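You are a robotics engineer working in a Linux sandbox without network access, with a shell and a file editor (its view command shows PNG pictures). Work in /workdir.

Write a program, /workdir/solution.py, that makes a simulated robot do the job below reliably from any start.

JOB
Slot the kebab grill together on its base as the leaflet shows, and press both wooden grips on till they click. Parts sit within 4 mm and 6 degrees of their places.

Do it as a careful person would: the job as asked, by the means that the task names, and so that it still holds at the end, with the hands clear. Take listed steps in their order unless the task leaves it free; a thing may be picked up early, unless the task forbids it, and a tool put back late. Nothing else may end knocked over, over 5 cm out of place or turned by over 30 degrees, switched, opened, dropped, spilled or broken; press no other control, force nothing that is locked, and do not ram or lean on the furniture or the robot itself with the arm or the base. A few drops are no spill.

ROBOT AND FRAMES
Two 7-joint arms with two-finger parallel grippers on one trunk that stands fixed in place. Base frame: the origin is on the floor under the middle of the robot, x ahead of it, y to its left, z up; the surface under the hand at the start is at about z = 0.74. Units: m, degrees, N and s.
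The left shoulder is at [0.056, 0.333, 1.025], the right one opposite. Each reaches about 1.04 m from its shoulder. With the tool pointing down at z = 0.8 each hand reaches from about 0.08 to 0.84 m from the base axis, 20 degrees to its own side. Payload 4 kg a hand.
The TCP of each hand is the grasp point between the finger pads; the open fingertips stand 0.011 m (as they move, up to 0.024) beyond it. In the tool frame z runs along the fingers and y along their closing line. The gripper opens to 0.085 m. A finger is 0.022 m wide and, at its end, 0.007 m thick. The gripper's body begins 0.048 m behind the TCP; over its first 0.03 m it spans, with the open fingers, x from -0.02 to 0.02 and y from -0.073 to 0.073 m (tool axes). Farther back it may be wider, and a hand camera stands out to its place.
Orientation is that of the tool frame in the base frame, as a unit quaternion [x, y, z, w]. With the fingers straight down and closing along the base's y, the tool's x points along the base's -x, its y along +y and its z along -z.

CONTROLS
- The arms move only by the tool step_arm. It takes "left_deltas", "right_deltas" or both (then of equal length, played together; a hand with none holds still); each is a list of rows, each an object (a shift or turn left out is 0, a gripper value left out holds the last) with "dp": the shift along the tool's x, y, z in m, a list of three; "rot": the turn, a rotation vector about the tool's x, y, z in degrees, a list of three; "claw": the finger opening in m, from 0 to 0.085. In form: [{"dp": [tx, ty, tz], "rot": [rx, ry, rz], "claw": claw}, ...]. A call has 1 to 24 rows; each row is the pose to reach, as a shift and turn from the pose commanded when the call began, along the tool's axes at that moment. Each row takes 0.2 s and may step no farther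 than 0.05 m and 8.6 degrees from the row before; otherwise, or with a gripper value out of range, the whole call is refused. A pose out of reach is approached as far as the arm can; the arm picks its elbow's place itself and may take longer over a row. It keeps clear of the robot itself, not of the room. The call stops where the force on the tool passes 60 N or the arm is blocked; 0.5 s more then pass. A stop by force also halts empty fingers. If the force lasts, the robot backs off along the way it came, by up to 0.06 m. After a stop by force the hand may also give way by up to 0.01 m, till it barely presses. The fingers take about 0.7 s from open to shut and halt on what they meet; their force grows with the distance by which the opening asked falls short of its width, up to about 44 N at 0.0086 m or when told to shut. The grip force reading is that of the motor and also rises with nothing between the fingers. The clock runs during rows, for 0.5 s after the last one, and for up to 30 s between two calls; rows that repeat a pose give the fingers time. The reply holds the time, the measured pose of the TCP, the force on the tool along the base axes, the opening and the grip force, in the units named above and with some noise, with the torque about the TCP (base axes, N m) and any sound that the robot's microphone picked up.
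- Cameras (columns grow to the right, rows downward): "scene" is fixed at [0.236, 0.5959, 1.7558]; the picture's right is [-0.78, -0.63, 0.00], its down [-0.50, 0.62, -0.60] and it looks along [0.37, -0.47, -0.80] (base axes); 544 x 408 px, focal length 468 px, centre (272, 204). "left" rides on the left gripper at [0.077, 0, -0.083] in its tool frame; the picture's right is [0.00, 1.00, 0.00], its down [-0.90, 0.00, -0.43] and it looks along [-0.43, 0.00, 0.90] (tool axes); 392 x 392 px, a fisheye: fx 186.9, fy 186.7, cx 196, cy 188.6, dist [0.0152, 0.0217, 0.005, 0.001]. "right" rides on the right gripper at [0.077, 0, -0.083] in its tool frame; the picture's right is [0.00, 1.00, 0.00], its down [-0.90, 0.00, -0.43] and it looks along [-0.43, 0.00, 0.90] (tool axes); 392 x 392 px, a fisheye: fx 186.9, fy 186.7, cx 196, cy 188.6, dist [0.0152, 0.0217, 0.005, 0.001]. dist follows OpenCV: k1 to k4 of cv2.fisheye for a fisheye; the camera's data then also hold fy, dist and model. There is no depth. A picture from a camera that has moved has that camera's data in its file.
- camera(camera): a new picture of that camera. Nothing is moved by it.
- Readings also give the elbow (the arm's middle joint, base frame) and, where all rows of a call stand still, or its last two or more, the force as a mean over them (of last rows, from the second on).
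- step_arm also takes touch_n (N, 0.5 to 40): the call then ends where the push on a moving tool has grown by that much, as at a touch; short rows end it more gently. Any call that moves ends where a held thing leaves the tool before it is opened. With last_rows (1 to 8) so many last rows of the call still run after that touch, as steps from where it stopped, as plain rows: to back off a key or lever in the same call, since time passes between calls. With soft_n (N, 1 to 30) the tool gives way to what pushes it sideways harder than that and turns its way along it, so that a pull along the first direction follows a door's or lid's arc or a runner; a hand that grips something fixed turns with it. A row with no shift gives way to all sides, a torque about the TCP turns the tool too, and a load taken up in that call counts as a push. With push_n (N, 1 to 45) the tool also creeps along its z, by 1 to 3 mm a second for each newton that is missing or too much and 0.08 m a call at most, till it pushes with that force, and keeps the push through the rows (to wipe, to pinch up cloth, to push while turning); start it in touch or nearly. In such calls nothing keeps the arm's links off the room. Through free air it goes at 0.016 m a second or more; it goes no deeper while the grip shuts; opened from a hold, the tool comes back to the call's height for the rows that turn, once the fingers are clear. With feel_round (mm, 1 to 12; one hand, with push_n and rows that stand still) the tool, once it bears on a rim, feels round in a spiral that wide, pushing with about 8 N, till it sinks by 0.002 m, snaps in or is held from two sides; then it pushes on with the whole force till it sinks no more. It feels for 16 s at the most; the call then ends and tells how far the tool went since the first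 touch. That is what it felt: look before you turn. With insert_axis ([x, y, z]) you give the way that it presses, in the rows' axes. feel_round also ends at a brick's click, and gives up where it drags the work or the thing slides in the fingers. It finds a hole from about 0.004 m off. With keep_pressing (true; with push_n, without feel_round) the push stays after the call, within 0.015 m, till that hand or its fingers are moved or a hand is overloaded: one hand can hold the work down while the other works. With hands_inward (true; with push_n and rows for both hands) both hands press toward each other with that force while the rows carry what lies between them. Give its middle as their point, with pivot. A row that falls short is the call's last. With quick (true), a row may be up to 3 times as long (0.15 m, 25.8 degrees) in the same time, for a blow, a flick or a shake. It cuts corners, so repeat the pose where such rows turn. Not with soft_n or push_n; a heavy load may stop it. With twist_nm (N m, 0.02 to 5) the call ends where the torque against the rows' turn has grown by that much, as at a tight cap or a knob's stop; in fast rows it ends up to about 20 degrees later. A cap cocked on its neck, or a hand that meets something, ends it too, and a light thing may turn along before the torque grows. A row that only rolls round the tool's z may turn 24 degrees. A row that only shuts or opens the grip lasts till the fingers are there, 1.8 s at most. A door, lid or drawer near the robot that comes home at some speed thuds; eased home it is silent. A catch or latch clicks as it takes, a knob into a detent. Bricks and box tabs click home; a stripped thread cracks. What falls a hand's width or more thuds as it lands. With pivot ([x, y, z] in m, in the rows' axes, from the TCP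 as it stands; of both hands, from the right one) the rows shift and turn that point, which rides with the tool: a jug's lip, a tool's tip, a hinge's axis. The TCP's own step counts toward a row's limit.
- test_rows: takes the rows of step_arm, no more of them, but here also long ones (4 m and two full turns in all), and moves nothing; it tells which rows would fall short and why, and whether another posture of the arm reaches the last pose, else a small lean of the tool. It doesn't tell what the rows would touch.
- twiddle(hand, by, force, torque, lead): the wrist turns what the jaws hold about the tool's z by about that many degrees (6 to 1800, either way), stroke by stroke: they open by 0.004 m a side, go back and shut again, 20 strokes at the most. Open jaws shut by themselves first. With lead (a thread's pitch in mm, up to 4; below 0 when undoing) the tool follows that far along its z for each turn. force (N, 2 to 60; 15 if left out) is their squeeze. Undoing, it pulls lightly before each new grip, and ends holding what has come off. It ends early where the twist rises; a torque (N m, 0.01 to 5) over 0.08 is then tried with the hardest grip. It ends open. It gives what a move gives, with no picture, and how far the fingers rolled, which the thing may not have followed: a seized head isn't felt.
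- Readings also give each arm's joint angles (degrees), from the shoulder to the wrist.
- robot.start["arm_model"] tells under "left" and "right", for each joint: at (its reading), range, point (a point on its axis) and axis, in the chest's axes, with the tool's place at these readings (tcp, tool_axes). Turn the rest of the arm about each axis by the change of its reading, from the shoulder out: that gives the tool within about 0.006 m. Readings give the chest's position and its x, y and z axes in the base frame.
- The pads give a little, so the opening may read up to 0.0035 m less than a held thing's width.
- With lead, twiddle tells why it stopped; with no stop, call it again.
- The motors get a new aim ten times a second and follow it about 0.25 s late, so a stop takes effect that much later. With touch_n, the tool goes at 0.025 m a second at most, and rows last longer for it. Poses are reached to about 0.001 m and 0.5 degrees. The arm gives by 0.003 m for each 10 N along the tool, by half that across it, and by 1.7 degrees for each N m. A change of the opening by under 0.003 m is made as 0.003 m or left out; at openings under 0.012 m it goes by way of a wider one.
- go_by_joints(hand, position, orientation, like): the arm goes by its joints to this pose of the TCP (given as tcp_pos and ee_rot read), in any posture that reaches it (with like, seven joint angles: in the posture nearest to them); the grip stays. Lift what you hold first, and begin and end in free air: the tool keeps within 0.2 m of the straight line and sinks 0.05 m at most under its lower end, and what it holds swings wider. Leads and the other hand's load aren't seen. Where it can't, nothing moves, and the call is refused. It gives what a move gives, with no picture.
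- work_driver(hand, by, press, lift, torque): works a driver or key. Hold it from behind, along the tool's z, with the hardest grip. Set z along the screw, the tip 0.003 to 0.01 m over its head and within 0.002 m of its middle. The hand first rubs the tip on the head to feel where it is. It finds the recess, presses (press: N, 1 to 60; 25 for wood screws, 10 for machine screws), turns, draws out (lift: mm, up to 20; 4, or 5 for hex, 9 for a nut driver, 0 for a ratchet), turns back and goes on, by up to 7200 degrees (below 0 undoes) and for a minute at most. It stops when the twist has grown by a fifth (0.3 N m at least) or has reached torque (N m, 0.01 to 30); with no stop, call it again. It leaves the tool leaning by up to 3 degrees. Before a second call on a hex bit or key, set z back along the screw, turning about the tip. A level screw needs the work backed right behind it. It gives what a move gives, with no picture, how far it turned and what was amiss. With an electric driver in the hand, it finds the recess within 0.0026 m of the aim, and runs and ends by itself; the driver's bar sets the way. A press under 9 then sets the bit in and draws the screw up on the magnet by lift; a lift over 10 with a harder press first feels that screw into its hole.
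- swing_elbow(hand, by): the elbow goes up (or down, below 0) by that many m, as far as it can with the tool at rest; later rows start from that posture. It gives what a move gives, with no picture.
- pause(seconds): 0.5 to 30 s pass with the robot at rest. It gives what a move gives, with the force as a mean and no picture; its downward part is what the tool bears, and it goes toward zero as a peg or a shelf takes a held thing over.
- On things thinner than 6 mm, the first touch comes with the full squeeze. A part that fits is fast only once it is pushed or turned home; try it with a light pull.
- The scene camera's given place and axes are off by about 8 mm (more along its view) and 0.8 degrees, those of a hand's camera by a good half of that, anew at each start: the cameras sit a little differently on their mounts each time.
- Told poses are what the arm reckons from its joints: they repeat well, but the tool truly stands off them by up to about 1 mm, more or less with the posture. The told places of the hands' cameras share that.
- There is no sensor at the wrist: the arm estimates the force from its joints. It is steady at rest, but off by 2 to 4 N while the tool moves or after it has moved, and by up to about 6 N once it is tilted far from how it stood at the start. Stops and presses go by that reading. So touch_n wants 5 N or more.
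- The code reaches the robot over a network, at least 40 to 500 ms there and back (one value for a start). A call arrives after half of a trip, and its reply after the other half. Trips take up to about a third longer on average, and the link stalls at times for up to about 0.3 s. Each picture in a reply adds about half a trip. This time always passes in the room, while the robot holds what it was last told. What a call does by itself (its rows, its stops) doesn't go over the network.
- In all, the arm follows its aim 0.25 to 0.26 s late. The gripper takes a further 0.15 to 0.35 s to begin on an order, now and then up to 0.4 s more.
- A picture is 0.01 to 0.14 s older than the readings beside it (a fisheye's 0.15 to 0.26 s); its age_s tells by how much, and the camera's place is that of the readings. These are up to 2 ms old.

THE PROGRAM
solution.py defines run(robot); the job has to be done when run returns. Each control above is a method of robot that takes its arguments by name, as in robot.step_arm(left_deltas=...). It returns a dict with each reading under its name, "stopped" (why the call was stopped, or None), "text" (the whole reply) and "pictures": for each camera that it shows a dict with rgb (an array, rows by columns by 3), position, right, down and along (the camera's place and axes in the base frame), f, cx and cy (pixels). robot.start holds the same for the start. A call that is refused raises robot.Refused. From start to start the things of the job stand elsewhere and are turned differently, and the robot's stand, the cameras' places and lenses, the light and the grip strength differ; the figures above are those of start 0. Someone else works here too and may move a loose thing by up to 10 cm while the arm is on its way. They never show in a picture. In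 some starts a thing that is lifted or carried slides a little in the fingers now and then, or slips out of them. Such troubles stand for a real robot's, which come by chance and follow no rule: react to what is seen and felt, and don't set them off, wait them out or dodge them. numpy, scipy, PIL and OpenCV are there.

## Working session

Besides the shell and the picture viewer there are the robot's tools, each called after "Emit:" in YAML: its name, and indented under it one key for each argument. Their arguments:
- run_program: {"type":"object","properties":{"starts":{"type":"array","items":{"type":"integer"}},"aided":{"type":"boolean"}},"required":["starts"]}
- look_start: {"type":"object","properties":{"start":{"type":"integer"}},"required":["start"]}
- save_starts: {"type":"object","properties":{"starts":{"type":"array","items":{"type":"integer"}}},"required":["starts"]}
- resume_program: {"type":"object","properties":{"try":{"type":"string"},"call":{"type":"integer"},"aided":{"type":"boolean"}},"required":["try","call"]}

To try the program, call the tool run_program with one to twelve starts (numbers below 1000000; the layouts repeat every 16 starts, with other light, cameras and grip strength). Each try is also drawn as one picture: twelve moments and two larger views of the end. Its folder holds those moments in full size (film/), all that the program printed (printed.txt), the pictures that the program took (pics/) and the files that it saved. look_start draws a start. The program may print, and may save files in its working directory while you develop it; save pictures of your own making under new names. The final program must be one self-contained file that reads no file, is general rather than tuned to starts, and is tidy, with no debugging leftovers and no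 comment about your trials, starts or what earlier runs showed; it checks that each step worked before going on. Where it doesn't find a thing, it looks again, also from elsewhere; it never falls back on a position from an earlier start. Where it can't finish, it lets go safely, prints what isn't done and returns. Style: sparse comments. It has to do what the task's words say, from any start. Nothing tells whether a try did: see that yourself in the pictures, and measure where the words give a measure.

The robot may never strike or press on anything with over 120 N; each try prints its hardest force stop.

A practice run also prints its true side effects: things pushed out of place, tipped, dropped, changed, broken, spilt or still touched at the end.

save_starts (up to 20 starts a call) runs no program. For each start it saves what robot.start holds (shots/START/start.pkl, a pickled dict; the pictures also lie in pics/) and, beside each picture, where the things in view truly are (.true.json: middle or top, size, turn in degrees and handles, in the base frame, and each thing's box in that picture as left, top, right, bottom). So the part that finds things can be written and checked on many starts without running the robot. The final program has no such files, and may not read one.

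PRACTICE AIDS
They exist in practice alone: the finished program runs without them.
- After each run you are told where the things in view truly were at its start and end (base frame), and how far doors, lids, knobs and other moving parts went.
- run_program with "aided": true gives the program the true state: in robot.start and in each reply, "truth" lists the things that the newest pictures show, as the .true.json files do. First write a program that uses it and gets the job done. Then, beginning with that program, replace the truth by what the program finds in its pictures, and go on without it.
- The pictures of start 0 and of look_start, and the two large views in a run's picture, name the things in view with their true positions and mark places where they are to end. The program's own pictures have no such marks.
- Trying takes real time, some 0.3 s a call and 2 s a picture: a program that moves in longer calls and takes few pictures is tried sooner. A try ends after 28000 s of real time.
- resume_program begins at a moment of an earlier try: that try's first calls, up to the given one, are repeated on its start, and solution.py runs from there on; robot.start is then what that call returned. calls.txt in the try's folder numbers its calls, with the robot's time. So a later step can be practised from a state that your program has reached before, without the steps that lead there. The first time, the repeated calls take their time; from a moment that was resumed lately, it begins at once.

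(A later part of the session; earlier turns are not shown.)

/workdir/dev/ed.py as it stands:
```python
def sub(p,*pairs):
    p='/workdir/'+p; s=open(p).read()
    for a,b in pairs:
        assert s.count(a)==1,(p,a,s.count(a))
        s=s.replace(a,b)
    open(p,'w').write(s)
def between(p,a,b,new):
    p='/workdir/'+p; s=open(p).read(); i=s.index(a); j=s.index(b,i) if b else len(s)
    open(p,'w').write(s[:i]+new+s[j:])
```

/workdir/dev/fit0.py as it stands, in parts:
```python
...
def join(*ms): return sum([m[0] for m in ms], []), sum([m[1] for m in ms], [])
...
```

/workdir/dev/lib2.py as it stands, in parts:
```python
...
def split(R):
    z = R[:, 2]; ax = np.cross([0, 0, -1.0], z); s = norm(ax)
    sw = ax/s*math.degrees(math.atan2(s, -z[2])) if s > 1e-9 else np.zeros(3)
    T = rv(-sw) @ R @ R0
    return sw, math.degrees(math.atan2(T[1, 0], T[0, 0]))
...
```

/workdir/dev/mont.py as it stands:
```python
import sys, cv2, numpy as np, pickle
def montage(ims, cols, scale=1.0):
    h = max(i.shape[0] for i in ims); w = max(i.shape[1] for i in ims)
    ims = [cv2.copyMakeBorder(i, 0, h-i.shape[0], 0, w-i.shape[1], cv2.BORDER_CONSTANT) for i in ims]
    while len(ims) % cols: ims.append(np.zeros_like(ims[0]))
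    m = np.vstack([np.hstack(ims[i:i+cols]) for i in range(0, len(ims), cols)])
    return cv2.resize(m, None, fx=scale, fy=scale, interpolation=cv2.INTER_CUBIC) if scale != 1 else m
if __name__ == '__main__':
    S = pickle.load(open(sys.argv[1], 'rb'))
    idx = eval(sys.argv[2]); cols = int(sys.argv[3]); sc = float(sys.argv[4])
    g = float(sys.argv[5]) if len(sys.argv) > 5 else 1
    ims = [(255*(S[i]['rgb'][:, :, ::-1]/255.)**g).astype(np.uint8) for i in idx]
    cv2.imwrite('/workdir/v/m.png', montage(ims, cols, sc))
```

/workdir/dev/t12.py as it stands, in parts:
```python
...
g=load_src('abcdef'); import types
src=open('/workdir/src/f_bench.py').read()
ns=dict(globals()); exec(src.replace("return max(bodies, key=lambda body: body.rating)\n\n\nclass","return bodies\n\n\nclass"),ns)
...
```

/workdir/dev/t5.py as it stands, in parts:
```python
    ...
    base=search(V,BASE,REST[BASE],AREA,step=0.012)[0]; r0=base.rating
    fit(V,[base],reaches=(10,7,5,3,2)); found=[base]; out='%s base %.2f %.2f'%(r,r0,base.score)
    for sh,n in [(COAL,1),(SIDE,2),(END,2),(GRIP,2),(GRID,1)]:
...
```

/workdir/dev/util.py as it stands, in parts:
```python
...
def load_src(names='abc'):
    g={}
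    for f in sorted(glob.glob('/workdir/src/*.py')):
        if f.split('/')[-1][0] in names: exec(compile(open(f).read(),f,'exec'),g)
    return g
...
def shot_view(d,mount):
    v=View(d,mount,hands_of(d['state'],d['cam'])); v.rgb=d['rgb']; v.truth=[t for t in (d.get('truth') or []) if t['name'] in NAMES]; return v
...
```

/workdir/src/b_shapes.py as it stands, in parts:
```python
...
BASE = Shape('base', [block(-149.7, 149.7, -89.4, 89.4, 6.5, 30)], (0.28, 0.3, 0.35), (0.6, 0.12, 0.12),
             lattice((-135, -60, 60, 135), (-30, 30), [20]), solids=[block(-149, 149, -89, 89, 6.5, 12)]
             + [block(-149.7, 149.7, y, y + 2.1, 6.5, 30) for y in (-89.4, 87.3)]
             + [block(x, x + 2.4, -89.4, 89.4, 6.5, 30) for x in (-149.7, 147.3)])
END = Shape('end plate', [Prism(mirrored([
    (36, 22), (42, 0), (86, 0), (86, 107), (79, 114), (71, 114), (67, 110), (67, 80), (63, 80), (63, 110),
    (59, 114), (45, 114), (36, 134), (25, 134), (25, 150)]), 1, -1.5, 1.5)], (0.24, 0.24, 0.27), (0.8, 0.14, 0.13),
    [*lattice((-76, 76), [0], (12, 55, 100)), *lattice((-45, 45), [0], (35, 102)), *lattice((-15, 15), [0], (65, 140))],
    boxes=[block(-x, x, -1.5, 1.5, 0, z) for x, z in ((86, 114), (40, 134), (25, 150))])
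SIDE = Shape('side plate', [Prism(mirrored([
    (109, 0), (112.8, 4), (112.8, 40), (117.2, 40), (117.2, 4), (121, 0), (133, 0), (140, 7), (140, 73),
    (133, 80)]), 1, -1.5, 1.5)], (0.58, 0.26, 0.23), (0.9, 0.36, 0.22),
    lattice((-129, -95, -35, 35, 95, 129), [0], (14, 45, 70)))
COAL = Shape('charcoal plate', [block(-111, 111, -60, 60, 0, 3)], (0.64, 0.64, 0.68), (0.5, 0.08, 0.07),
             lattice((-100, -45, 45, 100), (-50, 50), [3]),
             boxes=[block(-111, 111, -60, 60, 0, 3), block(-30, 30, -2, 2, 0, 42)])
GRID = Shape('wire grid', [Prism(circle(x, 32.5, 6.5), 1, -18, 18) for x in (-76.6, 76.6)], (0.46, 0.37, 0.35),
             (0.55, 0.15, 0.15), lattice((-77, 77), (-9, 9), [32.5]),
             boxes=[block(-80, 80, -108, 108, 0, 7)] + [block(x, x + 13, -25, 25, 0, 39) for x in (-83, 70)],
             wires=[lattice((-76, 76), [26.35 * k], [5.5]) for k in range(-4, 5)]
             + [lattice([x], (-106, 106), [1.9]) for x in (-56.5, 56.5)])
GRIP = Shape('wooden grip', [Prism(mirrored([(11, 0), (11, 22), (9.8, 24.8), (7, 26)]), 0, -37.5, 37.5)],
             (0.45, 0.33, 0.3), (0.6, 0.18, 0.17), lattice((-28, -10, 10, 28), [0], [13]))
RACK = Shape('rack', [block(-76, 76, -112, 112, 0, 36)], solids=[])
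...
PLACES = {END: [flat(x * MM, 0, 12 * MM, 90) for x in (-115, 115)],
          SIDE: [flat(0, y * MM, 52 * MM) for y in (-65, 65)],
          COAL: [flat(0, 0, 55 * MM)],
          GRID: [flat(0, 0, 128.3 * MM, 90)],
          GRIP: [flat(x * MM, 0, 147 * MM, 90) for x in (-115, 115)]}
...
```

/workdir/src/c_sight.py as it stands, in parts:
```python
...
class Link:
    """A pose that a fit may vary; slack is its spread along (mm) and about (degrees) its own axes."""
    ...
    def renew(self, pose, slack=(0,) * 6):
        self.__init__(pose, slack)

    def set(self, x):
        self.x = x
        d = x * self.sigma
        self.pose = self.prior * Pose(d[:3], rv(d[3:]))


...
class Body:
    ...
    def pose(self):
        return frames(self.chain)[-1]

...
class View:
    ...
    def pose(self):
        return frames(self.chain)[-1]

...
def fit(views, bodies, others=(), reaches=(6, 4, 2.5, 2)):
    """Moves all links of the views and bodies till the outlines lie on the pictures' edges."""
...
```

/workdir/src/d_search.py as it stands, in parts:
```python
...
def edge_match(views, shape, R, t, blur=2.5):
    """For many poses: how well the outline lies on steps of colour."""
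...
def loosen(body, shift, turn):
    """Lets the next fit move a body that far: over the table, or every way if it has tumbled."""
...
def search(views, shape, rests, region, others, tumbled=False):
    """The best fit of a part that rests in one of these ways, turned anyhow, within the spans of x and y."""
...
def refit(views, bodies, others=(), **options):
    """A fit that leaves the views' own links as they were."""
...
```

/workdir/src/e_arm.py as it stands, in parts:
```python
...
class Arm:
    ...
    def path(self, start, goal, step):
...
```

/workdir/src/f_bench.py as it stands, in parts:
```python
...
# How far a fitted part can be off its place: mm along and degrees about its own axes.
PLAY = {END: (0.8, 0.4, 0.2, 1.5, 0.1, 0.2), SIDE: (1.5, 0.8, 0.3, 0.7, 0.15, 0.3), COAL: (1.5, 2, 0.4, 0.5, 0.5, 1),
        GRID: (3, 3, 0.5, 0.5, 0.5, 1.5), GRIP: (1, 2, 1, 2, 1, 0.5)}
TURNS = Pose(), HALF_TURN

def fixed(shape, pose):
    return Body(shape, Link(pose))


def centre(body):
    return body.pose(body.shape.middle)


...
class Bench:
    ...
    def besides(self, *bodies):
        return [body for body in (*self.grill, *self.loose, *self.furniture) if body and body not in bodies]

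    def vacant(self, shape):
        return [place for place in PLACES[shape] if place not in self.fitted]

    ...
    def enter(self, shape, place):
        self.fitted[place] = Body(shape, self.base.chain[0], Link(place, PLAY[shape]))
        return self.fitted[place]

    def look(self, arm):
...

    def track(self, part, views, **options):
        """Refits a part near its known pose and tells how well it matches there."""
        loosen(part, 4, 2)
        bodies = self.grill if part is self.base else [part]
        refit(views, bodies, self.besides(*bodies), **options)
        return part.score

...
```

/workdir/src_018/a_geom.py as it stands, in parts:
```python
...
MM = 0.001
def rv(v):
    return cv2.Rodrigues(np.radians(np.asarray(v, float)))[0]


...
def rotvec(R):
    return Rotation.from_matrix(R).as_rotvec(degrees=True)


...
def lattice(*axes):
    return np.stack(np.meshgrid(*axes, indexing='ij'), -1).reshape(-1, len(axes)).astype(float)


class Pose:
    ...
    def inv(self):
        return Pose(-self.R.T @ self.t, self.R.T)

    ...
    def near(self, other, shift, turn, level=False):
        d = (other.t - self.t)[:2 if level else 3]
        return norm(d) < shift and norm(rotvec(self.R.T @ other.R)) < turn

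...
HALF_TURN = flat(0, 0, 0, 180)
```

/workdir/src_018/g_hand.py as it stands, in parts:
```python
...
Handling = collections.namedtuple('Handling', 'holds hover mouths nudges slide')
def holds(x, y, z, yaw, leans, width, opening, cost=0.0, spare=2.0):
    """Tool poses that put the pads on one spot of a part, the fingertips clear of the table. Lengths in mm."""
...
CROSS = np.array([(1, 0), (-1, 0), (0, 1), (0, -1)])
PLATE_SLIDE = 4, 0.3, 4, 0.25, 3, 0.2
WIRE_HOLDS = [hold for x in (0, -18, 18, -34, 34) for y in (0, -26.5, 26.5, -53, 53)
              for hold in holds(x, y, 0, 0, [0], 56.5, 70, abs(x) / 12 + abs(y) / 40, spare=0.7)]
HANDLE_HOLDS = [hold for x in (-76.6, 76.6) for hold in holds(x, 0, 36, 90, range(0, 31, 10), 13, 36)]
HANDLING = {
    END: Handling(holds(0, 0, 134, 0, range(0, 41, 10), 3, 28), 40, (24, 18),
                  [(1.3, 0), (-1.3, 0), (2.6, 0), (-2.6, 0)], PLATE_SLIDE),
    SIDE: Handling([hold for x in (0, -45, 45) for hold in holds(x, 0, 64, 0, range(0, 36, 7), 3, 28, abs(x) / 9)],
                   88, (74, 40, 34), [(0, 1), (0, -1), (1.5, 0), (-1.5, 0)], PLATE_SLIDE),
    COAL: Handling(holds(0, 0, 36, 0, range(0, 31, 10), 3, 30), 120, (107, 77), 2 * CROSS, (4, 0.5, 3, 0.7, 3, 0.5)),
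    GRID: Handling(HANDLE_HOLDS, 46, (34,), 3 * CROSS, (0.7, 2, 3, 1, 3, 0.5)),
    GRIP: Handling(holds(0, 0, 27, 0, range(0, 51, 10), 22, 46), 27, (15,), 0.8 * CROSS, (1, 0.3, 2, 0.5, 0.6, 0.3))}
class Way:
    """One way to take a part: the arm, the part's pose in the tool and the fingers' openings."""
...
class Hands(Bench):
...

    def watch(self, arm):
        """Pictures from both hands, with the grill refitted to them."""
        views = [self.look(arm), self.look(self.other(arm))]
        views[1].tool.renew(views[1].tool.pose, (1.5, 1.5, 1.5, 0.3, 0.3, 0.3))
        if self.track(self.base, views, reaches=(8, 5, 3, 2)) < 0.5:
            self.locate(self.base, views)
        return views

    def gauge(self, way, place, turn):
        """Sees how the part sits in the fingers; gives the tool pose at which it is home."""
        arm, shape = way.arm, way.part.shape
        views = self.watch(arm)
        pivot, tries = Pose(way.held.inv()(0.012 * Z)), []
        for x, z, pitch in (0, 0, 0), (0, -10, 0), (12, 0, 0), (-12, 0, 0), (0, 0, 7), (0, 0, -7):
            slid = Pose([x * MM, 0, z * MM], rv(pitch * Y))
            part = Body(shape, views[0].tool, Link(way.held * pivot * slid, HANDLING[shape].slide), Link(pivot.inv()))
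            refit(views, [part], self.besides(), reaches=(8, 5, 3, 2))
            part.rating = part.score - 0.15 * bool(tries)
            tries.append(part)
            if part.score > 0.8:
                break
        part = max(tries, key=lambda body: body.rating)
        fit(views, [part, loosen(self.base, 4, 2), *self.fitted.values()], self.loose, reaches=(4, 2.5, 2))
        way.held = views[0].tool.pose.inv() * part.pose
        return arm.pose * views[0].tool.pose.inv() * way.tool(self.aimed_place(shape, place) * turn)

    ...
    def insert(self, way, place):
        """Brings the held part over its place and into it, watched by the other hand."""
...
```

View /workdir/v/m.png

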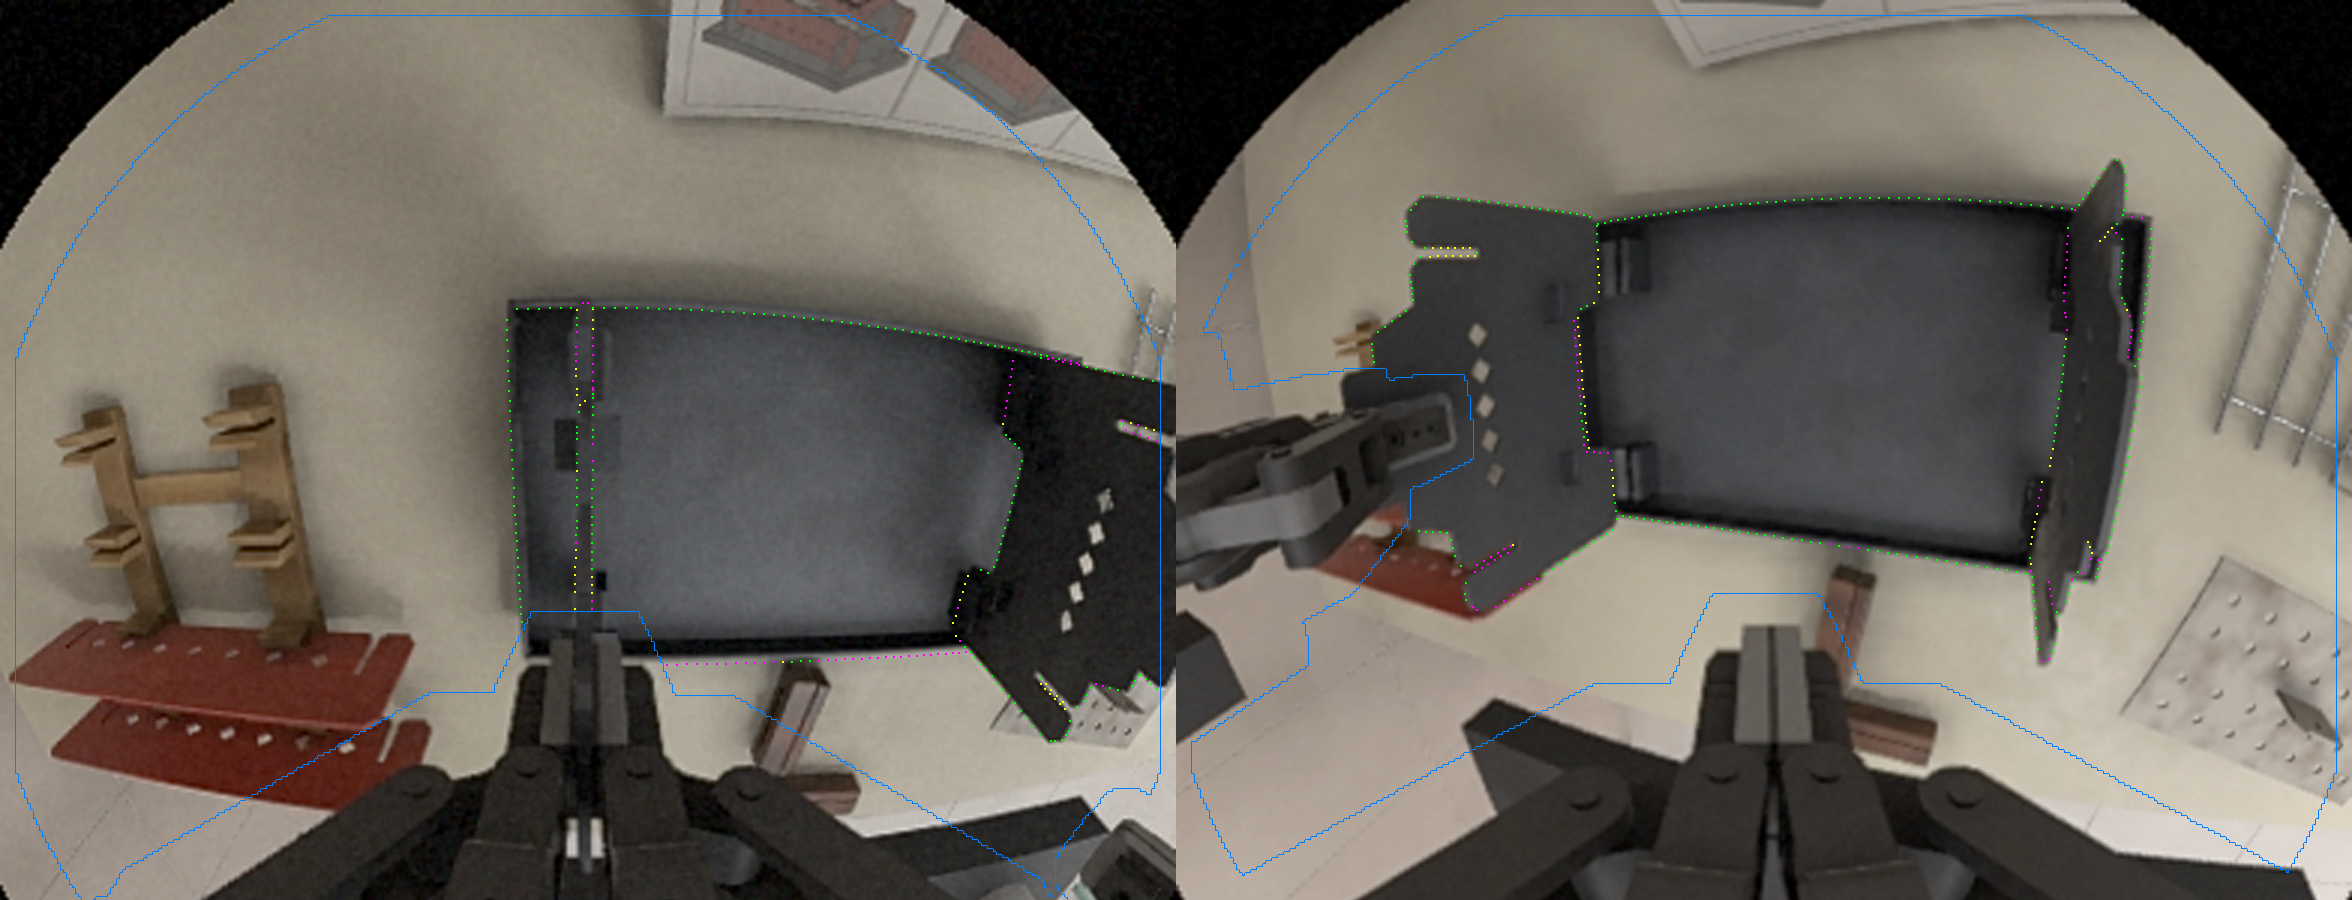

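```bash
cd /workdir && cat > dev/t22.py <<'E'
# replays first gauges after a take: t22.py 'glob' out.pkl
import sys,time,re,os; sys.path.insert(0,'/workdir/dev')
from util import *
import util
G=load_src('abcdefgh'); globals().update({k:v for k,v in G.items() if not k.startswith('__')}); util.View=View; util.Link=Link
SH={s.name:s for s in (BASE,END,SIDE,COAL,GRID,GRIP,RACK)}
NAMES={'grill base':BASE,'grill end plate':END,'grill side plate':SIDE,'charcoal plate':COAL,'wire grid':GRID,'wooden grip':GRIP}
class R: start=pickle.load(open('/workdir/shots/0/start.pkl','rb'))
class J(Job):
    def look(self,arm):
        d=self.shots[arm.name]; return shot_view(d,arm.mount)
def setup(S,i):
    d=S[i]; j=J(R); j.arms[0].readings.update(d['state']); j.shots={x['cam']:x for x in S[i:i+2]}
    for a in j.arms: a.mount=Link(Pose(*j.shots[a.name]['mount']))
    for n,t,Rm in d['bodies']:
        p=Pose(t,Rm); sh=SH[n]
        if sh is BASE: j.base=fixed(sh,p)
        elif sh is RACK: j.furniture=[fixed(sh,p)]
        else:
            h=[pl for pl in PLACES[sh] if p.near(j.base.pose*pl,.008,6)]
            if h:
                b=j.enter(sh,h[0]); k=b.chain[1]; e=(j.base.pose*h[0]).inv()*p; k.set(np.r_[e.t,rotvec(e.R)]/k.sigma)
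            else: j.loose.append(fixed(sh,p))
    return j,[a for a in j.arms if a.name==d['cam']][0]
out=[]
for run in sorted(r for g in sys.argv[1].split(',') for r in glob.glob('/workdir/runs/'+g)):
    S=pickle.load(open(run+'/shots.pkl','rb')); first=False
    for l in open(run+'/log.txt'):
        if '<take' in l: first=True
        m=re.search(r'gauge #(\d+)',l)
        if not(m and first): continue
        first=False; i=int(m[1]); v=[np.array(x.split(),float) for x in re.findall(r'\[([^]]*)\]',l)]
        n,t,Rm=S[i]['fit'][1][0]; sh=SH[n]
        if sh is GRID and '018_' in run: continue
        if os.environ.get('SH') and sh is not globals()[os.environ['SH']]: continue
        j,arm=setup(S,i)
        tool=Pose(*S[i]['fit'][0])*arm.mount.pose.inv(); held=tool.inv()*Pose(t,Rm)*Pose(v[2]*MM,rv(v[3])).inv()
        part=fixed(sh,arm.pose*held); way=Way(0,arm,part,arm.pose,HANDLING[sh].holds[0])
        place=min(j.vacant(sh),key=lambda p:norm((j.base.pose*p).t-part.pose.t))
        turn=min(TURNS,key=lambda u:norm(rotvec((j.base.pose*place*u).R.T@part.pose.R)))
        last=[]; f0=G['fit']
        def f(views,bodies,*a,**k): f0(views,bodies,*a,**k); last[:]=bodies
        G['fit']=f; t0=time.time()
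        try: seat=j.gauge(way,place,turn)
        except Trouble as e: print(run[-11:],i,sh.name,'TROUBLE',e); continue
        finally: G['fit']=f0
        T=S[i]['truth']+S[i+1]['truth']
        def err(b):
            c=[centre(b)-t['centre'] for t in T if NAMES.get(t['name']) is b.shape]; return min(c,key=norm) if c else np.zeros(3)*np.nan
        p=last[0]; e=p.pose.R.T@(err(p)-err(j.base)*[1,1,0])*1000
        out.append((run[-11:],i,sh.name,e,p.score,j.base.score,time.time()-t0))
pickle.dump(out,open(sys.argv[2],'wb'))
E
cat > dev/g.sh <<'E'
cd /workdir; export OMP_NUM_THREADS=1
python3 dev/t22.py '017_*,018_start10' v/a.pkl & python3 dev/t22.py '018_start1[6-9],018_start[23]*' v/b.pkl; wait
python3 - <<'F'
import pickle,numpy as np
np.set_printoptions(precision=2,suppress=True)
o=pickle.load(open('v/a.pkl','rb'))+pickle.load(open('v/b.pkl','rb'))
for n in dict.fromkeys(x[2] for x in o):
    r=[x for x in o if x[2]==n]; e=np.array([x[3] for x in r]); s=np.array([x[4] for x in r])
    print(n[:6],len(r),'mean',np.nanmean(e,0),'rms',np.nanmean(e**2,0)**.5,'score min/med %.2f %.2f'%(s.min(),np.median(s)),'base %.2f'%np.median([x[5] for x in r]),'cpu %.1f'%np.mean([x[6] for x in r]))
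    print('    ',' '.join('%s#%d%s%.2f'%(x[0].replace('start','')[-5:],x[1],x[3].round(1),x[4]) for x in r if (abs(x[3])>[2.4,2,4]).any()))
F
E
bash dev/g.sh
```

```text
end pl 43 mean [ 0.06 -0.56  1.94] rms [0.67 0.92 2.42] score min/med 0.65 0.84 base 0.94 cpu 0.1
     17_18#22[ 1.9 -0.2  4.3]0.75 17_20#10[ 0.1 -2.8  3.2]0.77 17_20#18[ 0.4 -0.8  4.1]0.82 17_31#19[-0.8  0.8  4.2]0.78 18_20#10[ 0.9 -1.5  5.2]0.72 18_20#20[-0.9 -2.8  3. ]0.79
side p 40 mean [-0.11 -0.44  1.18] rms [0.54 0.87 1.44] score min/med 0.81 0.95 base 0.97 cpu 0.2
     17_20#24[-0.1 -2.1  1.7]0.89 18_20#28[ 0.1 -2.6  3.7]0.89 18_20#36[-0.2 -2.4  3.4]0.81
charco 18 mean [-0.61 -0.08  2.61] rms [1.38 0.72 6.68] score min/med 0.30 0.86 base 0.94 cpu 0.3
     18_20#44[-5.4 -1.2 27.8]0.30
wire g 6 mean [-0.09 -0.07  0.57] rms [0.37 1.82 0.63] score min/med 0.66 0.70 base 0.85 cpu 0.7
     17_17#40[0.4 2.3 0.5]0.71 17_19#47[-0.5 -2.2  0.6]0.73 17_26#40[0.2 2.6 0.3]0.68
wooden 16 mean [-0.52 -0.17  0.93] rms [1.11 0.86 1.38] score min/med 0.41 0.66 base 0.90 cpu 0.4
     18_31#85[-3.3 -0.2  2.8]0.66
```

```bash
cd /workdir && python3 - <<'E'
import sys; sys.path.insert(0,'dev')
from ed import *
between('src/g_hand.py',"        pivot, tries = Pose(way.held.inv()","        fit(views, [part, loosen(self.base, 4, 2)",'''        pivot, tries = Pose(way.held.inv()(0.012 * Z)), []
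        poses = [views[0].tool.pose * way.held * pivot * slid * pivot.inv() for slid in SLIDES]
        match = edge_match(views, shape, np.array([p.R for p in poses]), np.array([p.t for p in poses]))
        for slid in [Pose()] + [SLIDES[k] for k in np.argsort(-match)[:24:3]]:
            part = Body(shape, views[0].tool, Link(way.held * pivot * slid, HANDLING[shape].slide), Link(pivot.inv()))
            refit(views, [part], self.besides())
            part.rating = part.score - 0.1 * bool(tries)
            tries.append(part)
        part = max(tries, key=lambda body: body.rating)
''')
sub('src/g_hand.py',("WIRE_HOLDS = [","""SLIDES = [Pose([x * MM, 0, z * MM], rv(pitch * Y))
          for x, z, pitch in lattice(range(-12, 13, 3), range(-28, 3, 2), range(-15, 16, 3))]
WIRE_HOLDS = ["""),("GRID: Handling(HANDLE_HOLDS, 46, (34,), 3 * CROSS, (0.7, 2, 3, 1, 3, 0.5))","GRID: Handling(WIRE_HOLDS, 44, (34,), 3 * CROSS, (2, 0.7, 1, 0.6, 1.5, 0.5))"))
sub('dev/t22.py',("        part=fixed(sh,arm.pose*held)","""        if os.environ.get('SLIDE'):
            rng=np.random.default_rng(i); pv=Pose(held.inv()(.012*Z)); sl=Pose([rng.normal()*.004,0,-rng.uniform(.004,.024)],rv(rng.normal()*4*Y))
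            if sh is GRID: sl=Pose([rng.normal()*.003,0,-rng.uniform(0,.004)],rv(rng.normal()*4*Y))
            if abs(v[2][2])<6 and (i,run[-7:])!=(44,'start20'): held=held*pv*sl.inv()*pv.inv()
        part=fixed(sh,arm.pose*held)"""))
E
bash dev/g.sh; SLIDE=1 bash dev/g.sh
```

```text
end pl 43 mean [ 0.06 -0.56  1.94] rms [0.66 0.92 2.42] score min/med 0.66 0.84 base 0.95 cpu 0.4
     17_18#22[ 1.5 -0.2  4.4]0.75 17_20#10[ 0.1 -2.8  3.1]0.77 17_20#18[ 0.3 -0.8  4.1]0.79 17_31#19[-0.8  0.8  4.2]0.78 18_20#10[ 0.9 -1.6  5.2]0.73 18_20#20[-0.9 -2.7  2.9]0.79
side p 40 mean [-0.1  -0.44  1.17] rms [0.55 0.87 1.44] score min/med 0.81 0.95 base 0.97 cpu 0.5
     17_20#24[-0.2 -2.1  1.8]0.89 18_20#28[ 0.1 -2.6  3.7]0.89 18_20#36[-0.2 -2.4  3.4]0.81
charco 18 mean [-0.24 -0.13  1.22] rms [0.64 0.82 1.43] score min/med 0.69 0.85 base 0.94 cpu 0.6
     18_20#44[ 1.4 -2.1  2.8]0.82
wire g 6 mean [-0.1  -0.06  0.55] rms [0.37 1.81 0.59] score min/med 0.66 0.71 base 0.85 cpu 1.1
     17_17#40[0.4 2.3 0.5]0.71 17_19#47[-0.5 -2.2  0.6]0.73 17_26#40[0.2 2.6 0.3]0.68
wooden 16 mean [-0.6  -0.15  0.58] rms [1.39 0.88 1.13] score min/med 0.45 0.63 base 0.90 cpu 0.7
     18_31#85[-4.7 -0.3 -0.4]0.59
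end pl 43 mean [ 0.04 -0.58  2.08] rms [0.69 0.95 2.5 ] score min/med 0.65 0.84 base 0.95 cpu 0.4
     17_18#22[ 2.1 -0.2  4.6]0.75 17_20#10[ 0.2 -2.9  3.5]0.76 17_20#18[-0.  -1.   4.2]0.73 17_31#19[-0.9  0.8  4.2]0.79 18_20#10[ 0.9 -1.6  5.2]0.73 18_20#20[-0.9 -2.9  3.1]0.81
side p 40 mean [-0.11 -0.44  1.21] rms [0.53 0.87 1.47] score min/med 0.82 0.95 base 0.97 cpu 0.6
     17_20#24[-0.4 -2.   1.6]0.89 18_20#28[ 0.2 -2.6  3.7]0.89 18_20#36[-0.1 -2.5  3.5]0.82
charco 18 mean [-0.21 -0.14  1.21] rms [0.64 0.81 1.42] score min/med 0.68 0.85 base 0.94 cpu 0.7
     18_20#44[ 1.4 -2.1  2.8]0.82
wire g 6 mean [ 0.3  -0.09  0.62] rms [1.07 1.76 0.67] score min/med 0.63 0.68 base 0.85 cpu 0.9
     17_17#40[0.4 2.2 0.7]0.69 17_18#50[ 2.4 -0.7  1.1]0.63 17_19#47[-0.5 -2.1  0.5]0.73 17_26#40[0.3 2.5 0.4]0.67
wooden 16 mean [-0.23 -0.15  3.4 ] rms [1.42 0.96 5.85] score min/med 0.46 0.64 base 0.90 cpu 0.7
     18_18#82[ 0.6 -2.3  4.2]0.57 18_22#100[ 4.  -1.  15.7]0.46 18_28#74[-0.9  0.4 14.2]0.70 18_31#85[-2.3  0.1  5.4]0.62
```

```bash
cd /workdir && python3 - <<'E'
import sys; sys.path.insert(0,'dev')
from ed import *
sub('dev/t22.py',("a.mount=Link(Pose(*j.shots[a.name]['mount']))","a.mount=Link(Pose(*j.shots[a.name]['mount']),eval(os.environ.get('MS','(0,)*6')))"))
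E
MS="(1,1,1,.1,.1,.1)" bash dev/g.sh; sed -i 's/(2, 0.7, 1, 0.6, 1.5, 0.5)/(2, 0.3, 1, 0.4, 1.5, 0.3)/' src/g_hand.py;  MS="(.5,.5,.5,.1,.1,.1)" bash dev/g.sh
```

```text
end pl 43 mean [ 0.05 -0.52  1.87] rms [0.63 0.86 2.34] score min/med 0.66 0.83 base 0.95 cpu 0.5
     17_18#22[ 1.1 -0.3  4.3]0.76 17_19#23[ 0.7 -1.1  4. ]0.85 17_20#10[-0.  -2.8  3.1]0.73 17_31#19[-1.   0.7  4.1]0.78 18_18#16[ 0.3 -2.1  1.7]0.67 18_20#10[0.9 0.2 4.3]0.78
side p 40 mean [-0.15 -0.39  1.03] rms [0.56 0.79 1.26] score min/med 0.67 0.95 base 0.97 cpu 0.6
     18_20#28[-0.1 -2.2  3.3]0.77
charco 18 mean [-0.24 -0.21  1.27] rms [0.65 0.8  1.53] score min/med 0.66 0.86 base 0.94 cpu 0.7
     18_20#44[ 1.4 -2.3  3.2]0.83
wire g 6 mean [-0.08 -0.13  0.4 ] rms [0.29 1.84 0.43] score min/med 0.67 0.71 base 0.85 cpu 0.8
     17_17#40[0.2 2.3 0.3]0.71 17_19#47[-0.5 -2.2  0.5]0.73 17_26#40[0.1 2.5 0.1]0.68
wooden 16 mean [-0.52 -0.2   0.51] rms [1.19 1.06 1.09] score min/med 0.44 0.67 base 0.90 cpu 0.7
     18_25#86[-0.  -2.1  0.4]0.59 18_31#85[-3.8  0.8 -1.6]0.59
end pl 43 mean [ 0.07 -0.52  1.9 ] rms [0.63 0.84 2.35] score min/med 0.66 0.83 base 0.94 cpu 0.4
     17_18#22[ 1.3 -0.3  4.3]0.77 17_20#10[-0.1 -2.6  3. ]0.78 17_31#19[-0.9  0.7  4.2]0.78 18_20#10[ 0.9 -0.   4.6]0.78 18_20#20[-0.8 -2.   2.5]0.81
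side p 40 mean [-0.13 -0.4   1.08] rms [0.55 0.79 1.31] score min/med 0.68 0.95 base 0.97 cpu 0.6
     18_20#36[-0.2 -2.   2.6]0.68
charco 18 mean [-0.25 -0.18  1.21] rms [0.65 0.78 1.45] score min/med 0.66 0.86 base 0.94 cpu 0.6
     18_20#44[ 1.4 -2.2  3. ]0.82
wire g 6 mean [-0.08 -0.1   0.46] rms [0.29 1.83 0.5 ] score min/med 0.67 0.71 base 0.84 cpu 0.9
     17_17#40[0.3 2.3 0.4]0.71 17_19#47[-0.5 -2.2  0.5]0.73 17_26#40[0.1 2.5 0.1]0.68
wooden 16 mean [-0.58 -0.26  0.71] rms [1.41 1.09 1.3 ] score min/med 0.50 0.66 base 0.90 cpu 0.7
     18_25#86[-0.1 -2.1  0.5]0.62 18_31#85[-4.8  0.6 -1.3]0.56
```

```bash
cd /workdir && for s in 17 19 26; do echo == $s; grep -E "track .* base\[" runs/017_start$s/log.txt | sed -E 's/ +/ /g; s/ (end|side|char|wire) [0-9.]+\/[0-9]+//g' | cut -c1-150 | sed -n '3,18p'; done; ls runs/017_start17; 
```

```text
== 17
 246.2 track [16, 17] base[0.552 0.039 0.758] y90 base 0.84/244 err [-2.5 1. -0.4] t0/1 play [-0.7 0.2 0.3 -3. -0.1 -0.2]
 270.9 track [18, 19] base[0.554 0.038 0.758] y90 base 0.82/220 err [-0.5 0.3 -0.3] t0/0 play [ 0.2 0.6 0.1 -2.6 -0.1 -0.1] [-1. 0.2 0.2 2.1 -0. 0. ]
 322.7 track [22, 23] base[0.555 0.038 0.758] y90 base 0.94/202 err [-0.2 0.2 0.3] t0/0 play [ 0.5 -0.1 0.1 -2.1 0. -0.1] [-0.6 -0.1 0.2 2.1 -0. 0.1]
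 357.4 track [24, 25] base[0.555 0.038 0.759] y90 base 0.97/180 err [-0.4 0. 0.6] t0/0 play [-0.7 0. 0. 0.4 -0.1 0.1] [ 0.2 0.4 0.1 -0.3 0.1 -0.2]
 407.9 track [28, 29] base[0.554 0.039 0.759] y90 base 0.78/173 err [-0.6 1.4 0.6] t0/0 play [-0.6 0. 0. 0.1 -0. 0.1] [ 0.1 -0. -0. -0.3 0. -0.1]
 457.9 track [30, 31] base[0.555 0.039 0.759] y90 base 0.84/179 err [-0. 0.7 0.8] t0/0 play [ 0.2 0.8 -0.4 -0.1 -0. 0. ] [-0.7 -0.5 0.2 0.2 -0. -0.3]
 511.8 track [34, 35] base[0.557 0.039 0.758] y90 base 0.92/62 err [1.7 0.9 0.4] t0/0 play [-0.6 5.6 -0.7 -1.5 -0. -0.3] [-0.6 -0.8 0. -0.7 -0.1 -0.2]
 548.8 track [36, 37] base[0.554 0.038 0.758] y90 base 0.94/65 err [-0.6 0.2 0.1] t0/0 play [-0.1 -1. -0.2 -0.1 -0. -0.3] [ 1.3 0.4 0.3 -0.2 -0.2 -0.1
 594.7 track [40, 41] base[0.555 0.039 0.758] y90 base 0.58/109 err [-0.4 0.7 0.3] t0/0 play [-0.1 -0.8 0.1 1.2 0.1 -0.4] [ 0.2 -0. 0.1 0. -0.2 -0.1]
 618.0 track [42, 43] base[0.554 0.038 0.758] y90 base 0.81/75 err [-0.9 0.2 0.5] t0/0 play [-3.8 -1.8 0.9 0.3 1.3 0.8] [-0.3 -0. -0.5 0.1 -0. -0.1]
== 19
 198.0 track [12, 13] base[ 0.72 -0.021 0.758] y89 base 0.99/298 err [1.4 0.2 0.2] t0/0 play
 220.1 track [14] base[ 0.657 -0.024 0.758] y89 base 0.95/165 err [0.3 0.4 0.2] t0/0 play
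 276.5 track [17, 18] base[ 0.657 -0.023 0.758] y89 base 0.93/187 err [0.2 0.9 0.1] t0/0 play
 296.2 track [19, 20] base[ 0.657 -0.023 0.758] y89 base 0.97/194 err [-0. 1. 0.3] t0/0 play [ 0.4 0.3 0.1 -0.2 0. -0. ]
 344.4 track [23, 24] base[ 0.656 -0.023 0.758] y90 base 0.86/268 err [-0.6 0.9 -0.1] t0/1 play [-0.3 0.3 0.3 -0.7 -0. -0.1]
 370.7 track [25, 26] base[ 0.658 -0.024 0.758] y89 base 0.84/232 err [ 0.5 0.5 -0.1] t0/1 play [-0.1 0.7 0.1 -0.4 -0. -0.1] [-1. -0.1 0.2 1.6 -0. -0.
 423.3 track [29, 30] base[ 0.658 -0.025 0.758] y89 base 0.93/149 err [ 1.2 -0.6 0.1] t0/1 play [-0. 0.2 0.1 0.1 0. -0.1] [-1.1 -0.2 0.1 2.2 -0.1 -0.1
 463.6 track [31, 32] base[ 0.658 -0.025 0.759] y89 base 0.96/108 err [ 1.1 -0.6 0.6] t0/0 play [-1.2 -0.2 0.1 -0. -0.1 -0.1] [-0.1 0.3 -0. -0.5 -0. -
 519.6 track [35, 36] base[ 0.658 -0.025 0.759] y89 base 0.76/163 err [ 1.4 -0.8 0.7] t0/0 play [-0.5 -0.1 0. 0.2 -0. -0. ] [-0.2 0.1 -0. -0.3 0. -0.1
 554.5 track [37, 38] base[ 0.658 -0.024 0.759] y89 base 0.87/160 err [ 1.4 -0.4 0.9] t0/0 play [ 0. 0.8 -0.3 -0.2 -0. 0. ] [ 0.3 -1. 0.1 -0.2 -0. -0.
 609.6 track [41, 42] base[ 0.661 -0.026 0.759] y89 base 0.94/60 err [ 3.5 -1.6 0.9] t0/0 play [-1.1 8.1 -1. -0.8 -0. -0. ] [-0.1 -0.4 0.4 -1.1 -0.1 -
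 645.7 track [43, 44] base[ 0.658 -0.024 0.759] y89 base 0.94/63 err [ 1. -0. 0.8] t0/0 play [-0.1 -1. -0.2 -0.1 -0. -0.3] [-0. 0.4 0.3 -0.3 -0.2 -0. 
 691.2 track [47, 48] base[ 0.657 -0.022 0.759] y89 base 0.72/122 err [-0. 2.4 0.9] t0/0 play [-1. -1.1 0.1 1. -0.1 0. ] [-0.8 -2.1 0.6 0.7 1.3 0.5]
 710.8 track [49, 50] base[ 0.658 -0.023 0.759] y89 base 0.80/89 err [0.9 0.8 0.6] t0/0 play [ 3.4 -0.3 -0.1 -0.1 -0.2 -0.1] [-0.9 -0.4 -0.4 -0. -0.1 
 836.8 track [57, 58] base[ 0.657 -0.023 0.759] y89 base 0.85/118 err [0.1 0.9 0.7] t0/0 play [ 0.1 -0.1 -0.5 -0. 0.6 0.2] [-0.9 -1.4 -0.8 -0.2 -0.4 0
 863.4 track [59, 60] base[ 0.658 -0.023 0.759] y89 base 0.95/124 wood 0.85/126 err [1.2 0.8 0.7] t0/0 play [-0.4 -1.2 -0.4 -0.1 0.1 0.2] [-0.1 0.8 0.
== 26
 232.6 track [16, 17] base[0.528 0.021 0.757] y89 base 0.88/245 err [-1.2 -0.4 -0.7] t0/1 play [-0.9 0.3 0.4 -3.1 -0.1 -0.1]
 253.3 track [18, 19] base[0.529 0.02 0.757] y89 base 0.86/225 err [ 0.1 -0.9 -0.5] t0/1 play [-0.5 0.7 0.2 -2.7 -0.1 -0.1] [-0.3 0.1 0.3 1.4 -0. 0.1]
 299.1 track [22, 23] base[0.529 0.02 0.758] y89 base 0.90/210 err [ 0. -1.1 -0.2] t0/0 play [-0.3 0.1 0.1 -2.5 -0. -0.1] [-0.4 0. 0.2 1.6 -0.1 0.1]
 334.6 track [24, 25] base[0.529 0.02 0.759] y89 base 0.97/174 err [ 0.5 -1.1 0.6] t0/0 play [-0.1 0.2 0.1 0.3 -0.1 0.1] [-0.1 2. 0. -0.1 0.1 0. ]
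 386.4 track [28, 29] base[0.529 0.02 0.759] y89 base 0.70/172 err [ 0.2 -0.5 0.6] t0/0 play [ 0.2 -0.1 0. 0.5 -0. -0. ] [-0.3 1.6 -0.2 -0.3 -0. 0. ]
 414.9 track [30, 31] base[0.53 0.02 0.759] y89 base 0.89/175 err [ 1.1 -0.6 0.6] t0/0 play [-0.2 1.7 -0.4 -0.3 -0. 0.1] [-0.2 0.4 0.3 0.4 -0.1 0.1]
 465.1 track [34, 35] base[0.531 0.02 0.758] y89 base 0.94/62 err [ 2. -1. 0.5] t0/1 play [ 0.3 7.1 -0.8 2.4 -0.1 -0.6] [ 0. -0.2 0.1 -1. 0. -0.1]
 497.8 track [36, 37] base[0.529 0.02 0.759] y89 base 0.94/64 err [ 0.5 -0.8 0.7] t0/0 play [ 0.3 -0.7 -0.3 -0. -0. -0. ] [-0. 0.3 0.3 -0.1 -0.4 0.4]
 542.5 track [40, 41] base[0.529 0.021 0.759] y89 base 0.60/112 err [-0. -0.4 1.3] t0/1 play [ 1. -0.3 -0. 1.4 0.1 -0.4] [-0.4 -0.3 -0.5 -0.3 0.1 0.3]
 563.0 track [42, 43] base[0.529 0.021 0.759] y89 base 0.83/71 err [-0.5 -0.4 1.3] t0/0 play [ 2.9 -1.8 0.4 0.3 -0. 0.4] [-0.7 0.5 -0.1 -0.1 0.3 -1. ]
 680.6 track [50, 51] base[0.529 0.02 0.759] y89 base 0.66/118 err [-0.3 -1.2 1.4] t0/0 play [ 8. -1.5 0.6 0.2 1.4 1.3] [-0.3 -1. -0.4 -0.1 0.5 -0.4]
 705.8 track [52, 53] base[0.529 0.021 0.759] y89 base 0.83/116 wood 0.73/101 err [ 0.1 -0.3 1.4] t0/0 play [ 0.2 -0.9 -0.4 0. 0.1 0.2] [-0.4 0.8 1.1 
 895.3 track [66, 67] base[0.529 0.02 0.759] y89 base 0.85/120 wood 0.62/12 err [-0.1 -1. 1.1] t0/0 play [-0.5 -0.3 0. 0. 0.1 0.1] [-0.8 1.2 0.4 0.1 0
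 920.2 track [68, 69] base[0.529 0.02 0.759] y89 base 0.83/99 wood 0.83/32 wood 0.77/115 err [-0. -1.3 0.9] t0/0 play [-0.6 1.8 0.8 -0.2 -0.1 0. ] [ 0
calls.txt
film
film.png
log.txt
pics
printed.txt
shots.pkl
solution.py
```

```bash
cd /workdir && python3 - <<'E'
import sys; sys.path.insert(0,'dev')
from ed import *
sub('src/f_bench.py',("def track(self, part, views, **options):","def track(self, part, views, held=(), **options):"),
("refit(views, bodies, self.besides(*bodies), **options)","refit(views, bodies, [*self.besides(*bodies), *held], **options)"))
sub('src/g_hand.py',("def watch(self, arm):","def watch(self, arm, *held):"),("self.track(self.base, views, reaches=(8, 5, 3, 2))","self.track(self.base, views, held, reaches=eval(__import__('os').environ.get('RE','(8, 5, 3, 2)')))"),
("        views = self.watch(arm)\n        pivot","        views = self.watch(arm, fixed(shape, arm.pose * way.held))\n        pivot"))
sub('dev/t22.py',("time.time()-t0))","time.time()-t0,norm(err(j.base)[:2])*1000))"))
sub('dev/g.sh',("'cpu %.1f'%np.mean([x[6] for x in r])","'base err %.2f'%np.nanmean([x[7]**2 for x in r])**.5"))
E
bash dev/g.sh; RE="(4,2.5,2)" bash dev/g.sh;  RE="(2.5,2,2)" bash dev/g.sh
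```

```text
end pl 43 mean [ 0.05 -0.56  1.92] rms [0.66 0.92 2.4 ] score min/med 0.66 0.84 base 0.94 base err 1.94
     17_18#22[ 1.5 -0.2  4.4]0.75 17_20#10[-0.1 -2.8  3.1]0.76 17_20#18[ 0.4 -0.8  4.1]0.81 17_31#19[-0.8  0.8  4.2]0.78 18_20#10[ 0.9 -1.6  5.2]0.73 18_20#20[-0.9 -2.8  3. ]0.80
side p 40 mean [-0.11 -0.42  1.15] rms [0.55 0.87 1.43] score min/med 0.82 0.95 base 0.97 base err 1.76
     17_20#24[-0.1 -2.1  1.7]0.89 18_20#28[ 0.1 -2.6  3.7]0.89 18_20#36[-0.2 -2.4  3.4]0.82
charco 18 mean [-0.2  -0.17  1.2 ] rms [0.6  0.85 1.4 ] score min/med 0.68 0.86 base 0.94 base err 1.30
     18_20#44[ 1.3 -2.   2.5]0.83
wire g 6 mean [-0.1  -0.03  0.56] rms [0.37 1.76 0.6 ] score min/med 0.68 0.71 base 0.85 base err 1.43
     17_17#40[0.4 2.2 0.5]0.71 17_19#47[-0.5 -2.2  0.6]0.73 17_26#40[0.2 2.6 0.3]0.68
wooden 16 mean [-0.59 -0.02  0.58] rms [1.4  0.72 1.14] score min/med 0.47 0.64 base 0.90 base err 1.31
     18_31#85[-4.7 -0.3 -0.6]0.64
end pl 43 mean [ 0.04 -0.56  1.94] rms [0.65 0.92 2.42] score min/med 0.65 0.84 base 0.94 base err 1.93
     17_18#22[ 1.5 -0.2  4.5]0.75 17_20#10[-0.1 -2.8  3.1]0.75 17_20#18[ 0.4 -0.8  4.1]0.79 17_31#19[-0.8  0.8  4.2]0.78 18_20#10[ 0.8 -1.6  5.2]0.72 18_20#20[-0.9 -2.8  3. ]0.79
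side p 40 mean [-0.11 -0.43  1.15] rms [0.55 0.87 1.43] score min/med 0.82 0.95 base 0.97 base err 1.76
     17_20#24[-0.1 -2.1  1.7]0.89 18_20#28[ 0.1 -2.6  3.7]0.89 18_20#36[-0.2 -2.4  3.4]0.82
charco 18 mean [-0.2  -0.17  1.2 ] rms [0.6  0.85 1.41] score min/med 0.68 0.86 base 0.94 base err 1.30
     18_20#44[ 1.3 -2.1  2.6]0.82
wire g 6 mean [-0.09 -0.13  0.61] rms [0.38 1.6  0.64] score min/med 0.68 0.72 base 0.84 base err 1.41
     17_17#40[0.4 2.2 0.4]0.71 17_19#47[-0.5 -2.2  0.6]0.73
wooden 16 mean [-0.6   0.03  0.45] rms [1.46 0.7  1.39] score min/med 0.44 0.63 base 0.89 base err 1.23
     18_31#85[-4.7  0.3 -0.9]0.52
end pl 43 mean [ 0.01 -0.55  1.96] rms [0.65 0.91 2.44] score min/med 0.66 0.84 base 0.94 base err 1.71
     17_18#22[ 1.5 -0.2  4.5]0.75 17_20#10[-0.  -2.8  3.1]0.77 17_20#18[ 0.5 -0.8  4. ]0.78 17_31#19[-0.8  0.8  4.2]0.78 18_17#18[-1.2 -0.1  4.2]0.69 18_20#10[ 0.8 -1.6  5.1]0.72 18_20#20[-0.9 -2.8  3. ]0.79
side p 40 mean [-0.11 -0.42  1.15] rms [0.55 0.87 1.42] score min/med 0.82 0.95 base 0.97 base err 1.75
     17_20#24[-0.1 -2.1  1.8]0.89 18_20#28[ 0.1 -2.5  3.5]0.89 18_20#36[-0.2 -2.4  3.4]0.82
charco 18 mean [-0.2  -0.17  1.21] rms [0.59 0.87 1.42] score min/med 0.68 0.86 base 0.94 base err 1.32
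     18_20#44[ 1.2 -2.1  2.7]0.82
wire g 6 mean [-0.08 -0.15  0.58] rms [0.38 1.61 0.6 ] score min/med 0.67 0.72 base 0.84 base err 1.41
     17_17#40[0.4 2.2 0.5]0.71 17_19#47[-0.5 -2.2  0.6]0.73
wooden 16 mean [-0.61 -0.03  0.49] rms [1.44 0.7  1.39] score min/med 0.46 0.66 base 0.89 base err 1.24
     18_31#85[-4.6 -0.6 -0.6]0.59
```

```bash
cd /workdir && python3 - <<'E'
import sys; sys.path.insert(0,'dev')
from ed import *
sub('src/g_hand.py',(", reaches=eval(__import__('os').environ.get('RE','(8, 5, 3, 2)')))",")"))
sub('src/f_bench.py',("def track(self, part, views, held=(), **options):","def track(self, part, views, held=()):"),("*held], **options)","*held])"),
("        return self.fitted[place]\n","""        for socket in PLACES[END] * (shape is SIDE):
            self.fitted[socket].chain[1].renew(socket, BRACED)
        return self.fitted[place]
"""),("TURNS = Pose(), HALF_TURN","BRACED = 0.5, 0.2, 0.2, 0.2, 0.1, 0.2\nTURNS = Pose(), HALF_TURN"),
("SIDE: (1.5, 0.8, 0.3, 0.7, 0.15, 0.3)","SIDE: (0.6, 0.5, 0.3, 0.5, 0.15, 0.3)"))
sub('dev/t22.py',("k.set(np.r_[e.t,rotvec(e.R)]/k.sigma)","k.set((np.r_[e.t,rotvec(e.R)]/k.sigma).clip(-2,2))"))
E
bash dev/g.sh;  MS="(.7,.7,.7,.1,.1,.1)" bash dev/g.sh
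```

```text
end pl 43 mean [ 0.04 -0.56  1.93] rms [0.65 0.92 2.41] score min/med 0.66 0.84 base 0.94 base err 1.94
     17_18#22[ 1.5 -0.2  4.5]0.75 17_20#10[-0.2 -2.8  3. ]0.77 17_20#18[ 0.4 -0.8  4.2]0.79 17_31#19[-0.8  0.8  4.2]0.78 18_20#10[ 0.9 -1.6  5.2]0.73 18_20#20[-0.9 -2.8  3. ]0.79
side p 40 mean [-0.11 -0.4   1.11] rms [0.58 0.86 1.39] score min/med 0.82 0.95 base 0.97 base err 1.75
     17_20#24[-0.1 -2.1  1.8]0.89 18_20#28[ 0.1 -2.6  3.7]0.89 18_20#36[-0.  -2.3  3. ]0.82
charco 18 mean [-0.27 -0.2   1.16] rms [0.56 0.86 1.37] score min/med 0.68 0.86 base 0.94 base err 1.24
     
wire g 6 mean [-0.14 -0.09  0.57] rms [0.39 1.09 0.6 ] score min/med 0.68 0.71 base 0.84 base err 1.09
     
wooden 16 mean [-0.64 -0.06  0.43] rms [1.52 0.72 1.36] score min/med 0.43 0.64 base 0.89 base err 1.27
     18_29#89[-2.4  0.2  1.1]0.79 18_31#85[-4.8 -0.7 -0.8]0.45
end pl 43 mean [ 0.08 -0.51  1.89] rms [0.66 0.83 2.36] score min/med 0.66 0.83 base 0.94 base err 1.79
     17_18#22[ 1.5 -0.4  4.5]0.74 17_20#10[ 0.4 -2.5  2.9]0.78 17_31#19[-0.9  0.7  4.2]0.78 18_20#10[0.9 0.1 4.4]0.78
side p 40 mean [-0.15 -0.36  1.01] rms [0.58 0.79 1.25] score min/med 0.68 0.95 base 0.97 base err 1.48
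     18_20#28[-0.1 -2.2  3.3]0.76
charco 18 mean [-0.3  -0.24  1.18] rms [0.59 0.82 1.42] score min/med 0.66 0.86 base 0.94 base err 1.18
     
wire g 6 mean [-0.12 -0.17  0.48] rms [0.32 1.24 0.52] score min/med 0.68 0.71 base 0.84 base err 1.38
     
wooden 16 mean [-0.55 -0.21  0.68] rms [1.32 0.98 1.29] score min/med 0.43 0.64 base 0.90 base err 1.32
     18_22#100[-0.3 -2.3  0.2]0.43 18_25#86[ 0.1 -2.   0.4]0.61 18_31#85[-3.9  0.3 -1.3]0.57
```

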